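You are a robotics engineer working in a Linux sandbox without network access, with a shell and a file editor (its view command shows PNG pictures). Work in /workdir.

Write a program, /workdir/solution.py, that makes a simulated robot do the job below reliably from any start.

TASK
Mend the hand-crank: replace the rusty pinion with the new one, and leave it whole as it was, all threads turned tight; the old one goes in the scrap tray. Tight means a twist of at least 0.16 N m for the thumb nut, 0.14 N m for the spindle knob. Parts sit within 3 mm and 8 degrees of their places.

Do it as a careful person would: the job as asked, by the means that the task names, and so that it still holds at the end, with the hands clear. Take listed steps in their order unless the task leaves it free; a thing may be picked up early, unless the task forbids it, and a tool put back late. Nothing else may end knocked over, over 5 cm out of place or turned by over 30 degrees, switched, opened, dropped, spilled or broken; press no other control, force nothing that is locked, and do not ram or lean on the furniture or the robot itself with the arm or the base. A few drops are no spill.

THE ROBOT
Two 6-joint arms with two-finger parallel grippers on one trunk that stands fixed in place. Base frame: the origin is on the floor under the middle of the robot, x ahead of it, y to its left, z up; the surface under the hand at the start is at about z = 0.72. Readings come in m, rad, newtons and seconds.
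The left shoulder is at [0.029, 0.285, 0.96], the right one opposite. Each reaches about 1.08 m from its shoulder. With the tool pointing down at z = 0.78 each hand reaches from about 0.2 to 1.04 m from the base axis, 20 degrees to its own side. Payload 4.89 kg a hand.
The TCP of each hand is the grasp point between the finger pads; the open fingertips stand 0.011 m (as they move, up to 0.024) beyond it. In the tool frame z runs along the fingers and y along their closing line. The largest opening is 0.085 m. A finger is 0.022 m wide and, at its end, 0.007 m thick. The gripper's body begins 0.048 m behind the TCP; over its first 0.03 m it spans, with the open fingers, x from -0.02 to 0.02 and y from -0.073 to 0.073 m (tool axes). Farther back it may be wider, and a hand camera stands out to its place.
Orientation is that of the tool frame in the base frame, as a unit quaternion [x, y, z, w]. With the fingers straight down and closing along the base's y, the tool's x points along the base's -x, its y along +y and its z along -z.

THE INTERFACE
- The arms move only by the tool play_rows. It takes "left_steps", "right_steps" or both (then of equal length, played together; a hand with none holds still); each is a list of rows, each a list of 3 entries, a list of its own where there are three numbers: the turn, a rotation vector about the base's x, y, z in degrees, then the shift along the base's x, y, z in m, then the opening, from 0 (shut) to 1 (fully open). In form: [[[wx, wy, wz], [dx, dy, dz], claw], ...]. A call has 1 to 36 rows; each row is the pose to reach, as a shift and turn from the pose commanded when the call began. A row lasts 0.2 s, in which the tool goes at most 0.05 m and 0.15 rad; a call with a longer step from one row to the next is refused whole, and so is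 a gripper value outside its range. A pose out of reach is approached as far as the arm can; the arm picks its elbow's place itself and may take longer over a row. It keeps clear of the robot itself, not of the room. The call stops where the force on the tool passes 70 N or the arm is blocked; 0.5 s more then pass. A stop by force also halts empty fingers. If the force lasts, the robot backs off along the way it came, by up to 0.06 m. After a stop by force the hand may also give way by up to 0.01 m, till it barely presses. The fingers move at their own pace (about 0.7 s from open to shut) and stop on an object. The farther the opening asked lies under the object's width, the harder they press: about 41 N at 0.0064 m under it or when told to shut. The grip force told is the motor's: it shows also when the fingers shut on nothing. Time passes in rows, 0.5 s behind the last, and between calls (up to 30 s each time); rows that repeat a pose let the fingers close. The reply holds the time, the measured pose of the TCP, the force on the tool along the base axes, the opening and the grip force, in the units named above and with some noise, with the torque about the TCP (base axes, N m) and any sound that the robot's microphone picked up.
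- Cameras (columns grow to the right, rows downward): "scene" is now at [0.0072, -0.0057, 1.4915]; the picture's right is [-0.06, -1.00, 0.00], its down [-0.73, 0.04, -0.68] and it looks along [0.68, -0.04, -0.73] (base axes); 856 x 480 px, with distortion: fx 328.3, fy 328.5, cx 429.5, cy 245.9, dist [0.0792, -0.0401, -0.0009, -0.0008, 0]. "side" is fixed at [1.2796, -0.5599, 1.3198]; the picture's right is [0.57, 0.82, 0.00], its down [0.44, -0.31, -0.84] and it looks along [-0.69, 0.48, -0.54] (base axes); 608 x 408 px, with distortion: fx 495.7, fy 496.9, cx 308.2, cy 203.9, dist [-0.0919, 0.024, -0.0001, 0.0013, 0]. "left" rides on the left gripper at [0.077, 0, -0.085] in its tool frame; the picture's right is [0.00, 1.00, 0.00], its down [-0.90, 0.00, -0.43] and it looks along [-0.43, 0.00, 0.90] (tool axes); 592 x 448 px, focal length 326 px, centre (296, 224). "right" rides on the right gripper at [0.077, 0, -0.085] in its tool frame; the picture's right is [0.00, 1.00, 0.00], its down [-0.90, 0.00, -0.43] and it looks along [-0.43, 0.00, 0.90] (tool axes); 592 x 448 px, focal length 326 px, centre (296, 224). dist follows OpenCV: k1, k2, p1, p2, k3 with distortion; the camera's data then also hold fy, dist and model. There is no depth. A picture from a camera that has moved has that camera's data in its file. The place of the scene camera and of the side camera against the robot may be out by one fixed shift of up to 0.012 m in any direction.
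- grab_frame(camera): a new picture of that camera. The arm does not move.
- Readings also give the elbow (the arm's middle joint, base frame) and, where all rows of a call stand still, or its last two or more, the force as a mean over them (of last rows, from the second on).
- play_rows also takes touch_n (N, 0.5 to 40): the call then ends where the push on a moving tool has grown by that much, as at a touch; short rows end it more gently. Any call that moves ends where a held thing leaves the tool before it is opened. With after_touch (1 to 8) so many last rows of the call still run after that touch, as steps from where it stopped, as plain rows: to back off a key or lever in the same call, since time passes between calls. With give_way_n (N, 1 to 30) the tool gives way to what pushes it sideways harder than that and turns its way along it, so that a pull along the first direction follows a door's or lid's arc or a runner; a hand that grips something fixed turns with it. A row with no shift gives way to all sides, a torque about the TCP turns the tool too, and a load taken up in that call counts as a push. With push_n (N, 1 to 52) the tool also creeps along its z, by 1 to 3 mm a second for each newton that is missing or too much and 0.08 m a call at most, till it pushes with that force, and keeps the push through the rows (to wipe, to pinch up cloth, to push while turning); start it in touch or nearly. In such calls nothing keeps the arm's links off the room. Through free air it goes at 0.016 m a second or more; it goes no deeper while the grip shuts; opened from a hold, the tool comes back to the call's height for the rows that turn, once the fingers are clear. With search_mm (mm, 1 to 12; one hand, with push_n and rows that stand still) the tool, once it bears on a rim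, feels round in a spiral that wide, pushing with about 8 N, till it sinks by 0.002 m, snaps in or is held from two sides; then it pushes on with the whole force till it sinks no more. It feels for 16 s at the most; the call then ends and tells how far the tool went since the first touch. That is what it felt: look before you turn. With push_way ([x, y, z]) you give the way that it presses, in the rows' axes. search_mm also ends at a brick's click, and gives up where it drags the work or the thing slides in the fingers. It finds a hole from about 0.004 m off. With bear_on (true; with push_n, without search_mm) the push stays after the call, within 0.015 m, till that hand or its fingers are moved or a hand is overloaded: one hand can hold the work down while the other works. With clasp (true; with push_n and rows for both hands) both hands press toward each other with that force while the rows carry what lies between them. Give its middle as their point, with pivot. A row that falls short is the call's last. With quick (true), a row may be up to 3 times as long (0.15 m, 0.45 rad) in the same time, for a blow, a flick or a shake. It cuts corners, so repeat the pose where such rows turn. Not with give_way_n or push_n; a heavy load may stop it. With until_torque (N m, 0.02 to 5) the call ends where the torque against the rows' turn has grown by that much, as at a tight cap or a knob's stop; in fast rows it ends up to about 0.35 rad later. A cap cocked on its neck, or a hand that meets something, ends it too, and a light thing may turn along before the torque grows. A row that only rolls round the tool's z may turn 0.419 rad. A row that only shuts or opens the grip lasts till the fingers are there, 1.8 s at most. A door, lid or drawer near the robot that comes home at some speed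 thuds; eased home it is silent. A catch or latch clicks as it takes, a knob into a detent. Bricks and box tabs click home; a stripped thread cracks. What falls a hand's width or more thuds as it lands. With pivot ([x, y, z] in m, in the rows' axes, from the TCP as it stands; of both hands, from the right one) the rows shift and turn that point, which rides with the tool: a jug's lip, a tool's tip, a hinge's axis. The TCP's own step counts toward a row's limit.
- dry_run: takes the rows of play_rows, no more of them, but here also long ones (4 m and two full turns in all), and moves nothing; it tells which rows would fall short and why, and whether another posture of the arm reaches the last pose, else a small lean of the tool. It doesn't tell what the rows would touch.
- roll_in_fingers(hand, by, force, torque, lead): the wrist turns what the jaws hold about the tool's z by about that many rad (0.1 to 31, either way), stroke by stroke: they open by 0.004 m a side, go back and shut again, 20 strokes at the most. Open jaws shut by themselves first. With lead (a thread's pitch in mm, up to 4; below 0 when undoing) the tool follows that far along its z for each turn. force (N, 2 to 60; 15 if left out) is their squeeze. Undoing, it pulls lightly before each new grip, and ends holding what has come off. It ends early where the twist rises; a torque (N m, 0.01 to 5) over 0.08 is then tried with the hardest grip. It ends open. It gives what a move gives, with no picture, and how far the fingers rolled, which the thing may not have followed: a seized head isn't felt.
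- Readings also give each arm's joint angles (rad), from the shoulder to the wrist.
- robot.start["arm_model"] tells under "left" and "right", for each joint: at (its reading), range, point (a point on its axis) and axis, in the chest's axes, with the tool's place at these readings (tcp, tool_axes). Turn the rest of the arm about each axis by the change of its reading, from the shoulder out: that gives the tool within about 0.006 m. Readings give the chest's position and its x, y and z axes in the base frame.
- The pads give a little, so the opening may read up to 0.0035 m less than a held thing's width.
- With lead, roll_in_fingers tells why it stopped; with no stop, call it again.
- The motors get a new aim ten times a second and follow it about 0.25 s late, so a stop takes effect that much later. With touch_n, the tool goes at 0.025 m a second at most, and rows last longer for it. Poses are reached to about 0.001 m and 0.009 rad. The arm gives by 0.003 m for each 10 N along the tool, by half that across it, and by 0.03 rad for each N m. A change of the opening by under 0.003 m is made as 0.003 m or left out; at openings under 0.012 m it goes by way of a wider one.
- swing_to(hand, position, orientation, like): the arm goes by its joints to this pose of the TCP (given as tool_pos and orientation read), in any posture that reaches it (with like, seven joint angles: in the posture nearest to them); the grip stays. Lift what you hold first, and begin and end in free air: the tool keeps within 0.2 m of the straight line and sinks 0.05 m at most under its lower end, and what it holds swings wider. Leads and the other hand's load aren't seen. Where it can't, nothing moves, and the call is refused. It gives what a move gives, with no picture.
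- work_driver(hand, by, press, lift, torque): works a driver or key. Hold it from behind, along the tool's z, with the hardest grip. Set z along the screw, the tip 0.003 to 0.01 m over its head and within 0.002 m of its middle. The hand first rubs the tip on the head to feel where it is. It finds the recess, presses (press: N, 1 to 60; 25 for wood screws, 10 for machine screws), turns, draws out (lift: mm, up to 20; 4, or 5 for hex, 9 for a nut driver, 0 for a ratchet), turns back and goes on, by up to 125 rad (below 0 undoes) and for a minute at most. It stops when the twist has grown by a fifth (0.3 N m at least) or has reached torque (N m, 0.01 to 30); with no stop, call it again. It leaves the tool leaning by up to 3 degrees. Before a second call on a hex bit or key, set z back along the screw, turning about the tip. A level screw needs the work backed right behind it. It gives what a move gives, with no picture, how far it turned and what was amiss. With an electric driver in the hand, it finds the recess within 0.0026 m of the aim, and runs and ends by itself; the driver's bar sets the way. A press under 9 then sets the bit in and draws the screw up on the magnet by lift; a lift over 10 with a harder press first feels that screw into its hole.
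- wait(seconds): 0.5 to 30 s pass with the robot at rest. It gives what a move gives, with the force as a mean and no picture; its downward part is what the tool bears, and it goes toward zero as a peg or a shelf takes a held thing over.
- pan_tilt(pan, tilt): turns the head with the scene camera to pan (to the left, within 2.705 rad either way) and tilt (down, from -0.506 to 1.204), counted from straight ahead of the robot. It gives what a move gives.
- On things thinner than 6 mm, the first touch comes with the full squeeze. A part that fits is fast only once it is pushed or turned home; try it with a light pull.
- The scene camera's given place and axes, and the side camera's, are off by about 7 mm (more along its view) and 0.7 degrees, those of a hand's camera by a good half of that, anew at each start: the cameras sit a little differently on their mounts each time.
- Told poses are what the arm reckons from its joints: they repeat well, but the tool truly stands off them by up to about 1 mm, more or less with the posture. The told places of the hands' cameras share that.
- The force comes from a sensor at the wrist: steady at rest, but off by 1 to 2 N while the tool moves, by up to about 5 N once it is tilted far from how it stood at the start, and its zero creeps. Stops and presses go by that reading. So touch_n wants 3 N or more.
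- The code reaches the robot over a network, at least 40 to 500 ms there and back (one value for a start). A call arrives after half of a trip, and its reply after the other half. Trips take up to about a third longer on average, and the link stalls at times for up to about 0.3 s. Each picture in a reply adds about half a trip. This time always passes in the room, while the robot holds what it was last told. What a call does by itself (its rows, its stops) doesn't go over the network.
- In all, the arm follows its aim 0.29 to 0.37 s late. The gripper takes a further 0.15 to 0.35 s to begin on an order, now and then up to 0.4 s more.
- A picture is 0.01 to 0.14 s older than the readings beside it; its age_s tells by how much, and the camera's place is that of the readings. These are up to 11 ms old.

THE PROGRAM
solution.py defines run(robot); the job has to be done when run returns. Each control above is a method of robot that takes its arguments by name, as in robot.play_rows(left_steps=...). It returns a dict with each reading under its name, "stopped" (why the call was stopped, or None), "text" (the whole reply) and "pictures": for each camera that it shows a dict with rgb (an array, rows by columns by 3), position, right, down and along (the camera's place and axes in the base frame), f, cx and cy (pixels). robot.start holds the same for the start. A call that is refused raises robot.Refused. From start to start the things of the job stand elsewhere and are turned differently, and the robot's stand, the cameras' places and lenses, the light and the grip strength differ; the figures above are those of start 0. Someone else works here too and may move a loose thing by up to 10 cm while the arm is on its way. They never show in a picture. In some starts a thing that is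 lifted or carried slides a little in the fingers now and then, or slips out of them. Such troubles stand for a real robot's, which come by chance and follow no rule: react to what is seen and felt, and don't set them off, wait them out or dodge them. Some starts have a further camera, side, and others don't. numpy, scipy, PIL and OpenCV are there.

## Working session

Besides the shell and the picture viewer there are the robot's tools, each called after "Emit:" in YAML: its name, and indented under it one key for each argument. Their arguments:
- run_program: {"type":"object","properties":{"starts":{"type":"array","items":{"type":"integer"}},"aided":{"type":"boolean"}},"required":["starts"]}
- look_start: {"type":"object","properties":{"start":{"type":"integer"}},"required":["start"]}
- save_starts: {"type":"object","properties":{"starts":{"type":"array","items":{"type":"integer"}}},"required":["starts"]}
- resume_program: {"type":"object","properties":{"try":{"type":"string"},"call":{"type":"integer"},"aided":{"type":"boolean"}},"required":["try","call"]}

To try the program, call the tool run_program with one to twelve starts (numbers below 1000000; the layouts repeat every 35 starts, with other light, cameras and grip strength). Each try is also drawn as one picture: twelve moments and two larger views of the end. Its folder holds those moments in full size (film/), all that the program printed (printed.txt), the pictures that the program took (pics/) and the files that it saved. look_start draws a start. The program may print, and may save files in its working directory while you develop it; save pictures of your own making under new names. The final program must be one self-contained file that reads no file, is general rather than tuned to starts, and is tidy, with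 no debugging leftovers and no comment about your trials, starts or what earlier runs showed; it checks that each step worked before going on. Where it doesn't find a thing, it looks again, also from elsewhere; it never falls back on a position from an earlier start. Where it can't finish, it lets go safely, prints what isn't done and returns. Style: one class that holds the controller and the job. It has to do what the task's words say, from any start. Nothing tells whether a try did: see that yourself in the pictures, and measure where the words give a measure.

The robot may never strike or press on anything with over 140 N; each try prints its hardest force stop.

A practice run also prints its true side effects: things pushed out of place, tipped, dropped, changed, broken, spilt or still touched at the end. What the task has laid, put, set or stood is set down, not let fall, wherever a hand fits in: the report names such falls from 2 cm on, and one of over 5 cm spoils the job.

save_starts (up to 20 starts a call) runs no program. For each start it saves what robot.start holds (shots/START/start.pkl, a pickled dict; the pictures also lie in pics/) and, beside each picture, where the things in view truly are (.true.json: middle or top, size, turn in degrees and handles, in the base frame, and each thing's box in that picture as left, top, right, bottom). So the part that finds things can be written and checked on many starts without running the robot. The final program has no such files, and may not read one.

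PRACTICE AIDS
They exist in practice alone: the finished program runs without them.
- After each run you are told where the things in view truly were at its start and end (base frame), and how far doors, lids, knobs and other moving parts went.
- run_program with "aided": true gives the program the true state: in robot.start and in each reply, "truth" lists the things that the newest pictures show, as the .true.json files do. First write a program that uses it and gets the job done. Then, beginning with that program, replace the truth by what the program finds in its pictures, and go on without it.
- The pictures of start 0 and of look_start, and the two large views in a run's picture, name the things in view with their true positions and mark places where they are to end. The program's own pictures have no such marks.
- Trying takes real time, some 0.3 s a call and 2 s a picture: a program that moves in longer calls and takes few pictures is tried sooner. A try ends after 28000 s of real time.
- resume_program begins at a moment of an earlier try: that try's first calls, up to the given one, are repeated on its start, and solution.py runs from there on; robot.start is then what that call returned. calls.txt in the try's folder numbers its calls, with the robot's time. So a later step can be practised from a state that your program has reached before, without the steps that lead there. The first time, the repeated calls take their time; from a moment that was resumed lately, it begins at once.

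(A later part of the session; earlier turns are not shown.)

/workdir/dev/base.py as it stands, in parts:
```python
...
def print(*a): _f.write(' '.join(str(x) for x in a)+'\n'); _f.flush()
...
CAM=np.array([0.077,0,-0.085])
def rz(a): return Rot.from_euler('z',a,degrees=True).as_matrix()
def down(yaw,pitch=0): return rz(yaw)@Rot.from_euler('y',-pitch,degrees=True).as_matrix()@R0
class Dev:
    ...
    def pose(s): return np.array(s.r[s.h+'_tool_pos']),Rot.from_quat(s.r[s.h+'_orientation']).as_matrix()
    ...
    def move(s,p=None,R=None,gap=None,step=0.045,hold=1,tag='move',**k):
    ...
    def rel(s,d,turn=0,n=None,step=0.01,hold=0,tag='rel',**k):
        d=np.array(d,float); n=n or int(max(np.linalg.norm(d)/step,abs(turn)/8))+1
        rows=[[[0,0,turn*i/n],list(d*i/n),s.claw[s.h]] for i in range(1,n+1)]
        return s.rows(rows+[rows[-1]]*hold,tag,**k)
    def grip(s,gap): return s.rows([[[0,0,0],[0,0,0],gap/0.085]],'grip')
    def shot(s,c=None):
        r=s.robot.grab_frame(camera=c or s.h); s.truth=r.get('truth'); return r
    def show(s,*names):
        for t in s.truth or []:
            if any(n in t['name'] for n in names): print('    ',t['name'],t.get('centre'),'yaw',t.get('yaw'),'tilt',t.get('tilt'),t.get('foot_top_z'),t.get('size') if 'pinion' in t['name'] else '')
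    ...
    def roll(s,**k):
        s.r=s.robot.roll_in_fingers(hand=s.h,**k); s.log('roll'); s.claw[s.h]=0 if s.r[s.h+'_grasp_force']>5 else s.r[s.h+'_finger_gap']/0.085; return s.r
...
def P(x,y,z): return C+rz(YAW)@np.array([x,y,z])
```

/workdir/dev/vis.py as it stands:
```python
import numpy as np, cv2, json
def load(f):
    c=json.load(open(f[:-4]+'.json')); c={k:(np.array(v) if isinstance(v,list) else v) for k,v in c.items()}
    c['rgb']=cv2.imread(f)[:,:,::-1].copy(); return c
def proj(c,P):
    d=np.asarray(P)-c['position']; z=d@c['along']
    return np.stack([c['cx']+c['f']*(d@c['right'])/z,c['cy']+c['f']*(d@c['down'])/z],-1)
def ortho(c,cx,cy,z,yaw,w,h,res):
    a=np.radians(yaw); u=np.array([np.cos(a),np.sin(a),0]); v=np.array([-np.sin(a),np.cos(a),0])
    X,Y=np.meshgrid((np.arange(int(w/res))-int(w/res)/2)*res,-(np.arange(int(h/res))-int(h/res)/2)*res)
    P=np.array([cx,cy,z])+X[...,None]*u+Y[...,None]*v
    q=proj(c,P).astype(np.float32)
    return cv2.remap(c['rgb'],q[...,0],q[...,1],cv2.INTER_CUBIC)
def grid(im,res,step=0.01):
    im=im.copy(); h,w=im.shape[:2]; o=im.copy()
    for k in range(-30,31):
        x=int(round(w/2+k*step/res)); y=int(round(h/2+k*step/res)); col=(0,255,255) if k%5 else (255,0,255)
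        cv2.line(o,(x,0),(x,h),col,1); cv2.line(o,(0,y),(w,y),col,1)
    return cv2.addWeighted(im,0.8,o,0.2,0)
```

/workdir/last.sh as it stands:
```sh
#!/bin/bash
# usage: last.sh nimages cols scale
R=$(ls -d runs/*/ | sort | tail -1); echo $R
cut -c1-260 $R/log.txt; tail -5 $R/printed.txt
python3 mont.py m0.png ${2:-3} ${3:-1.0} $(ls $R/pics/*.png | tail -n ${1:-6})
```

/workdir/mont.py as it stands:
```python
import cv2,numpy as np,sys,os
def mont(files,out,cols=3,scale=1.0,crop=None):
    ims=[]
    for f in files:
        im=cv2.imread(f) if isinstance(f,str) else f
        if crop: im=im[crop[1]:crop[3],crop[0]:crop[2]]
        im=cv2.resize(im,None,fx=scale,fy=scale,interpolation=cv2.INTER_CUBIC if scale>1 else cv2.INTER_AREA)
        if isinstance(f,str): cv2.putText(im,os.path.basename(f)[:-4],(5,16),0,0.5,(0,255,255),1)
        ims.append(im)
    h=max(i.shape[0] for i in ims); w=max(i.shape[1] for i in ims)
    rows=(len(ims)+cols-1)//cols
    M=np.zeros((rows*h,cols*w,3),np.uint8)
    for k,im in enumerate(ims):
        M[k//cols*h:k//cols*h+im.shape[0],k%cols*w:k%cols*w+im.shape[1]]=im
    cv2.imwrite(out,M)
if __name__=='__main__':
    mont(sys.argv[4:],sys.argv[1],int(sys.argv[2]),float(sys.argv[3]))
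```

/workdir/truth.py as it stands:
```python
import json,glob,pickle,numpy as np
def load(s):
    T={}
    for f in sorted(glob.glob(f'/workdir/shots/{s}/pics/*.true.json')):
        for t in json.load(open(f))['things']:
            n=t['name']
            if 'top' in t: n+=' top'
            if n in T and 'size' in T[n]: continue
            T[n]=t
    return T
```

```bash
cd /workdir; ./last.sh 9 5 0.65 | grep -v '^move\|^grip' | cut -c1-250 | sed 's/stopped in row.*/TOUCH/' | uniq
```

```text
runs/012_start0/
rel        t1298 p[ 0.6809 -0.0805  0.8102] yaw124.1 F[-1.1, -0.1, 4.9] T[-0.16, 0.05, -0.04] gap0.0172 g41 
     large gear [0.699, -0.108, 0.772] yaw 33.0 tilt 0 [0.743, 0.801] 
     crank arm [0.682, -0.083, 0.807] yaw 34.0 tilt 2 [0.783, 0.83] 
rel        t1301 p[ 0.6809 -0.0805  0.8103] yaw124.1 F[-1.7, -0.3, 7.3] T[-0.2, 0.01, -0.07] gap0.0172 g41 
     large gear [0.699, -0.108, 0.772] yaw 33.0 tilt 0 [0.743, 0.801] 
     crank arm [0.682, -0.082, 0.806] yaw 34.0 tilt 3 [0.782, 0.831] 
rel        t1306 p[ 0.6792 -0.082   0.8099] yaw124.5 F[1.1, 0.1, -1.0] T[-0.01, 0.1, 0.03] gap0.0172 g40 the right tool went since the first touch: [-0.0018, -0.0013, -0.0004] / TOUCH
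     crank back plate [0.709, -0.101, 0.769] yaw 34.0 tilt 0 [0.727, 0.811] 
     large gear [0.698, -0.109, 0.772] yaw 33.0 tilt 0 [0.743, 0.801] 
     crank arm [0.68, -0.083, 0.806] yaw 35.0 tilt 5 [0.78, 0.832] 
rel        t1310 p[ 0.679  -0.0818  0.8902] yaw124.5 F[0.6, 0.2, -1.5] T[-0.07, 0.08, 0.01] gap0.0351 g0 
     crank back plate [0.709, -0.101, 0.769] yaw 34.0 tilt 0 [0.727, 0.811] 
     large gear [0.698, -0.109, 0.772] yaw 33.0 tilt 0 [0.743, 0.801] 
     crank arm [0.68, -0.083, 0.806] yaw 35.0 tilt 5 [0.78, 0.832] 
roll       t1331 p[ 0.6509 -0.141   0.7978] yaw-18.3 F[0.6, 0.3, -0.6] T[-0.08, 0.11, 0.01] gap0.0351 g0 fingers rolled: 0.716 / strokes: 2 / stopped: the twist at the wrist rose to the torque asked for
the twist at the wrist rose to the torque asked for
     crank back plate [0.709, -0.101, 0.769] yaw 34.0 tilt 0 [0.727, 0.811] 
     thumb nut [0.65, -0.141, 0.778] yaw -175.0 tilt 0 [0.772, 0.784] 
     thumb nut [0.768, -0.062, 0.778] yaw -158.0 tilt 0 [0.772, 0.784] 
roll       t1344 p[ 0.6509 -0.141   0.7978] yaw-20.5 F[1.1, 0.1, -1.3] T[-0.04, 0.16, 0.01] gap0.0331 g0 fingers rolled: 0.0 / strokes: 2 / stopped: the twist at the wrist rose to the torque asked for
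the twist at the wrist rose to the torque asked for
     crank back plate [0.709, -0.101, 0.769] yaw 34.0 tilt 0 [0.727, 0.811] 
     thumb nut [0.65, -0.141, 0.778] yaw -176.0 tilt 0 [0.772, 0.784] 
     thumb nut [0.768, -0.062, 0.778] yaw -158.0 tilt 0 [0.772, 0.784] 
roll       t1372 p[ 0.6504 -0.141   0.797 ] yaw-72.0 F[0.3, 0.5, -0.8] T[-0.09, 0.04, 0.0] gap0.0335 g0 fingers rolled: 2.286 / strokes: 4 / stopped: the twist at the wrist rose to the torque asked for
the twist at the wrist rose to the torque asked for
     crank back plate [0.709, -0.101, 0.769] yaw 34.0 tilt 0 [0.727, 0.811] 
     thumb nut [0.65, -0.141, 0.778] yaw -178.0 tilt 0 [0.772, 0.784] 
     thumb nut [0.768, -0.062, 0.778] yaw -158.0 tilt 0 [0.772, 0.784] 
roll       t1390 p[ 0.6502 -0.1411  0.7967] yaw-123.4 F[0.7, 0.4, -1.4] T[-0.1, 0.11, 0.0] gap0.0343 g0 fingers rolled: 3.002 / strokes: 2
None
     crank back plate [0.709, -0.101, 0.769] yaw 34.0 tilt 0 [0.727, 0.811] 
     thumb nut [0.65, -0.141, 0.778] yaw 176.0 tilt 0 [0.772, 0.784] 
     thumb nut [0.769, -0.062, 0.778] yaw -158.0 tilt 0 [0.772, 0.784] 
```

View /workdir/m0.png

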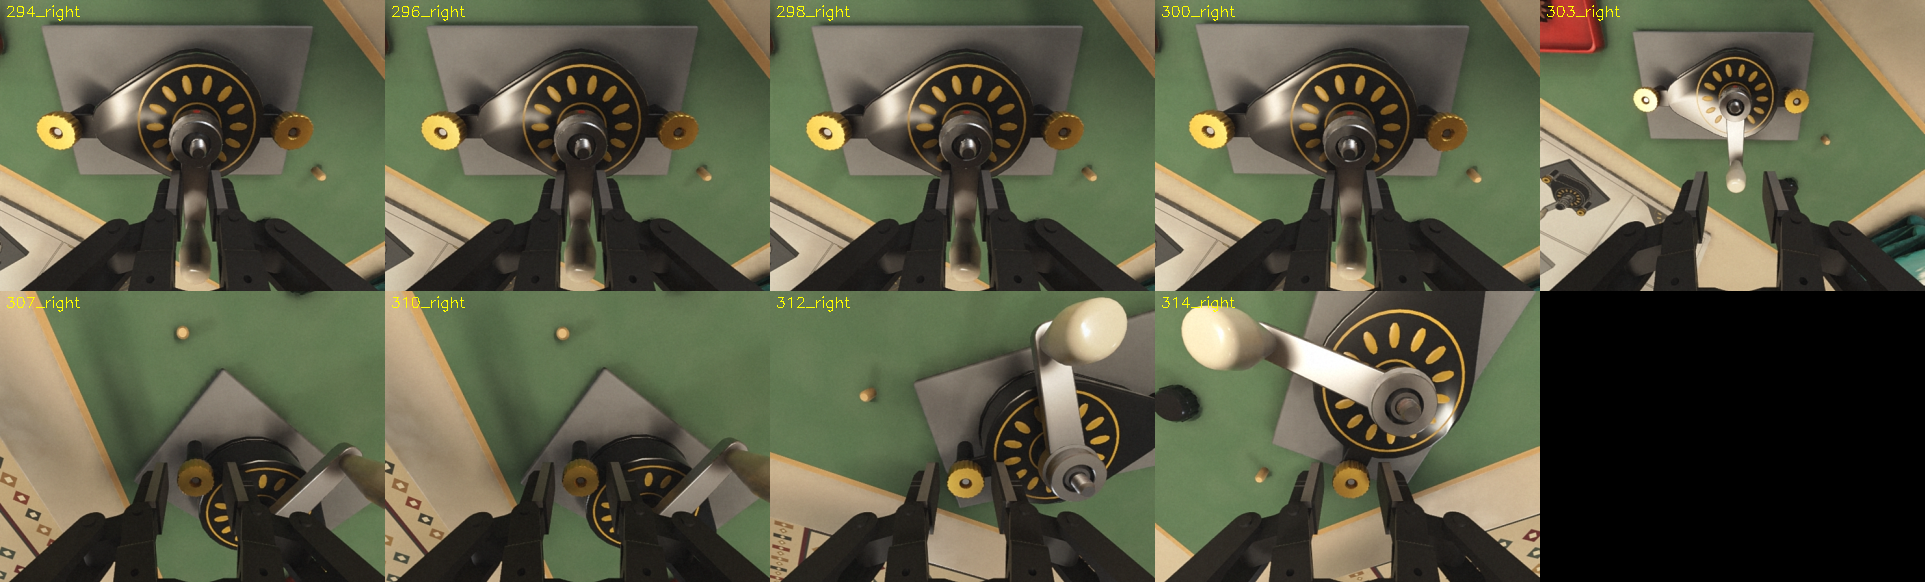

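```bash
cd /workdir
cat > dev/e10.py <<'E'
def run(robot):
    d=Dev(robot,'right')
    d.rel([0,0,0.10],step=0.03)
    d.move([0.56,-0.0395,0.89],down(0),gap=0.045)
    d.move([0.56,-0.0395,0.77],down(0)); d.move([0.56,-0.0395,0.7535],down(0))
    d.grip(0); d.rel([0,0,0.12],step=0.01)
    Q=lambda z:P(-0.013,0,z)+[-0.0005,0.0005,0]
    d.move(Q(0.88),down(YAW)); d.move(Q(0.85),down(YAW)); d.move(Q(0.843),down(YAW))
    d.rel([0,0,-0.015],step=0.001,touch_n=4); d.shot(); d.show('knob')
    for i in range(4):
        d.roll(by=25,lead=1.25,force=20,torque=0.3)
        d.shot(); d.show('knob','arm','plate','large')
        if d.r['stopped']: break
        d.move(Q(0.83-0.002*i))
    for tq in (0.3,0.4,0.55,0.8):
        d.roll(by=3,lead=1.25,force=20,torque=tq); d.shot(); d.show('knob','arm')
E
cat dev/base.py dev/e10.py > solution.py; tail -1 runs/012_start0/calls.txt
```

```text
276 1390.0 s grab_frame
```

Emit:
resume_program:
  try: "012_start0"
  call: 275
  aided: true

```text
start 0: the program ran to its end; ended at 1637 s after 27 calls; force stops 0; side effects: none; picture: runs/013_start0/film.png
truly, at the start (base frame, m): crank back plate middle [0.71, -0.102, 0.769], turned 34.0 degrees; large gear middle [0.699, -0.109, 0.772], turned 34.0 degrees; new pinion middle [0.551, -0.199, 0.738], turned 106.0 degrees; gear cover middle [0.71, -0.102, 0.758], turned 34.0 degrees; crank arm middle [0.682, -0.084, 0.807], turned 34.0 degrees; thumb nut middle [0.651, -0.141, 0.778], turned 34.0 degrees; thumb nut middle [0.769, -0.062, 0.778], turned 34.0 degrees; spindle knob middle [0.699, -0.109, 0.809], turned 34.0 degrees; scrap tray top [0.906, -0.069, 0.731], turned 33.0 degrees; crank leaflet middle [0.814, 0.183, 0.853], turned -7.0 degrees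; green felt board middle [0.773, -0.094, 0.73], turned -6.0 degrees; scrap tray middle [0.906, -0.069, 0.738], turned 33.0 degrees; teal pile middle [0.31, -0.023, 0.77], turned -6.0 degrees
truly, at the end (base frame, m): crank back plate middle [0.709, -0.101, 0.769], turned 33.0 degrees; large gear middle [0.698, -0.108, 0.772], turned 33.0 degrees; gear cover middle [0.709, -0.101, 0.758], turned 34.0 degrees; crank arm middle [0.682, -0.083, 0.807], turned 32.0 degrees; thumb nut middle [0.65, -0.14, 0.778], turned 176.0 degrees; thumb nut middle [0.769, -0.062, 0.778], turned -158.0 degrees; spindle knob middle [0.698, -0.108, 0.809], turned 30.0 degrees; rusty pinion middle [0.907, -0.067, 0.742], turned 44.0 degrees; scrap tray top [0.906, -0.069, 0.731], turned 33.0 degrees; green felt board middle [0.773, -0.093, 0.73], turned -6.0 degrees; scrap tray middle [0.906, -0.069, 0.738], turned 33.0 degrees; crank leaflet middle [0.814, 0.183, 0.853], turned -7.0 degrees; teal pile middle [0.31, -0.023, 0.77], turned -6.0 degrees; folded baby t-shirt middle [0.312, -0.016, 0.75], turned -5.0 degrees; folded baby t-shirt middle [0.31, -0.02, 0.73], turned -7.0 degrees
```

```bash
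cd /workdir; ./last.sh 9 5 0.65 | grep -v '^move\|^grip' | cut -c1-220 | sed 's/stopped in row.*/TOUCH/' | uniq
```

```text
runs/013_start0/
rel        t1392 p[ 0.6503 -0.141   0.8971] yaw-123.4 F[0.7, 0.0, -1.6] T[-0.05, 0.09, 0.0] gap0.0343 g0 
rel        t1404 p[ 0.5601 -0.0394  0.8734] yaw-0.0 F[0.9, 0.3, -1.6] T[-0.08, 0.13, 0.0] gap0.0281 g41 
rel        t1411 p[ 0.6988 -0.1084  0.8359] yaw34.1 F[0.5, -0.4, 0.2] T[-0.06, 0.09, 0.01] gap0.0281 g41 TOUCH
     spindle knob [0.699, -0.109, 0.817] yaw 31.0 tilt 0 [0.809, 0.824] 
roll       t1477 p[ 0.6987 -0.1091  0.8329] yaw-135.3 F[1.1, 0.1, -1.2] T[-0.03, 0.16, 0.02] gap0.0421 g0 fingers rolled: 18.675 / strokes: 7
     crank back plate [0.709, -0.101, 0.769] yaw 34.0 tilt 0 [0.727, 0.811] 
     large gear [0.698, -0.108, 0.772] yaw 34.0 tilt 0 [0.743, 0.801] 
     crank arm [0.681, -0.082, 0.805] yaw 34.0 tilt 6 [0.779, 0.832] 
     spindle knob [0.699, -0.108, 0.813] yaw 41.0 tilt 0 [0.806, 0.821] 
roll       t1542 p[ 0.6984 -0.1084  0.8264] yaw-135.1 F[0.8, -0.1, -1.5] T[0.01, 0.11, 0.04] gap0.0417 g0 fingers rolled: 15.708 / strokes: 6
     crank back plate [0.709, -0.101, 0.769] yaw 34.0 tilt 0 [0.727, 0.811] 
     large gear [0.698, -0.108, 0.772] yaw 33.0 tilt 0 [0.743, 0.801] 
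     crank arm [0.682, -0.083, 0.807] yaw 32.0 tilt 3 [0.782, 0.831] 
     spindle knob [0.699, -0.108, 0.81] yaw -141.0 tilt 0 [0.803, 0.818] 
roll       t1579 p[ 0.6992 -0.1086  0.8285] yaw6.6 F[0.5, 0.1, -1.3] T[-0.05, 0.08, 0.05] gap0.0421 g0 fingers rolled: 3.508 / strokes: 4 / stopped: the twist at the wrist rose to the torque asked for
     crank back plate [0.709, -0.101, 0.769] yaw 34.0 tilt 0 [0.727, 0.811] 
     large gear [0.698, -0.108, 0.772] yaw 33.0 tilt 0 [0.743, 0.801] 
     crank arm [0.682, -0.083, 0.807] yaw 32.0 tilt 1 [0.784, 0.83] 
     spindle knob [0.699, -0.108, 0.809] yaw 30.0 tilt 0 [0.802, 0.817] 
roll       t1592 p[ 0.6992 -0.1086  0.8286] yaw6.1 F[0.3, 0.0, -1.1] T[-0.03, 0.05, 0.03] gap0.0394 g0 fingers rolled: 0.0 / strokes: 2 / stopped: the twist at the wrist rose to the torque asked for
     crank arm [0.682, -0.083, 0.807] yaw 32.0 tilt 1 [0.784, 0.83] 
     spindle knob [0.698, -0.108, 0.809] yaw 30.0 tilt 0 [0.802, 0.817] 
roll       t1605 p[ 0.6993 -0.1085  0.8287] yaw5.3 F[0.7, 0.1, -0.8] T[-0.02, 0.11, 0.03] gap0.0394 g0 fingers rolled: 0.0 / strokes: 2 / stopped: the twist at the wrist rose to the torque asked for
     crank arm [0.682, -0.083, 0.807] yaw 32.0 tilt 1 [0.784, 0.83] 
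     spindle knob [0.698, -0.108, 0.809] yaw 30.0 tilt 0 [0.802, 0.817] 
roll       t1618 p[ 0.6993 -0.1086  0.8287] yaw3.2 F[0.0, 0.3, -0.8] T[-0.05, -0.01, 0.04] gap0.0398 g0 fingers rolled: 0.0 / strokes: 2 / stopped: the twist at the wrist rose to the torque asked for
     crank arm [0.682, -0.083, 0.807] yaw 32.0 tilt 1 [0.784, 0.83] 
     spindle knob [0.698, -0.108, 0.809] yaw 30.0 tilt 0 [0.802, 0.817] 
roll       t1637 p[ 0.6982 -0.1084  0.8283] yaw-47.9 F[0.8, -0.1, -0.8] T[0.01, 0.11, 0.04] gap0.0402 g0 fingers rolled: 3.002 / strokes: 3
     crank arm [0.682, -0.083, 0.807] yaw 32.0 tilt 1 [0.784, 0.83] 
     spindle knob [0.698, -0.108, 0.809] yaw 30.0 tilt 0 [0.802, 0.817] 
```

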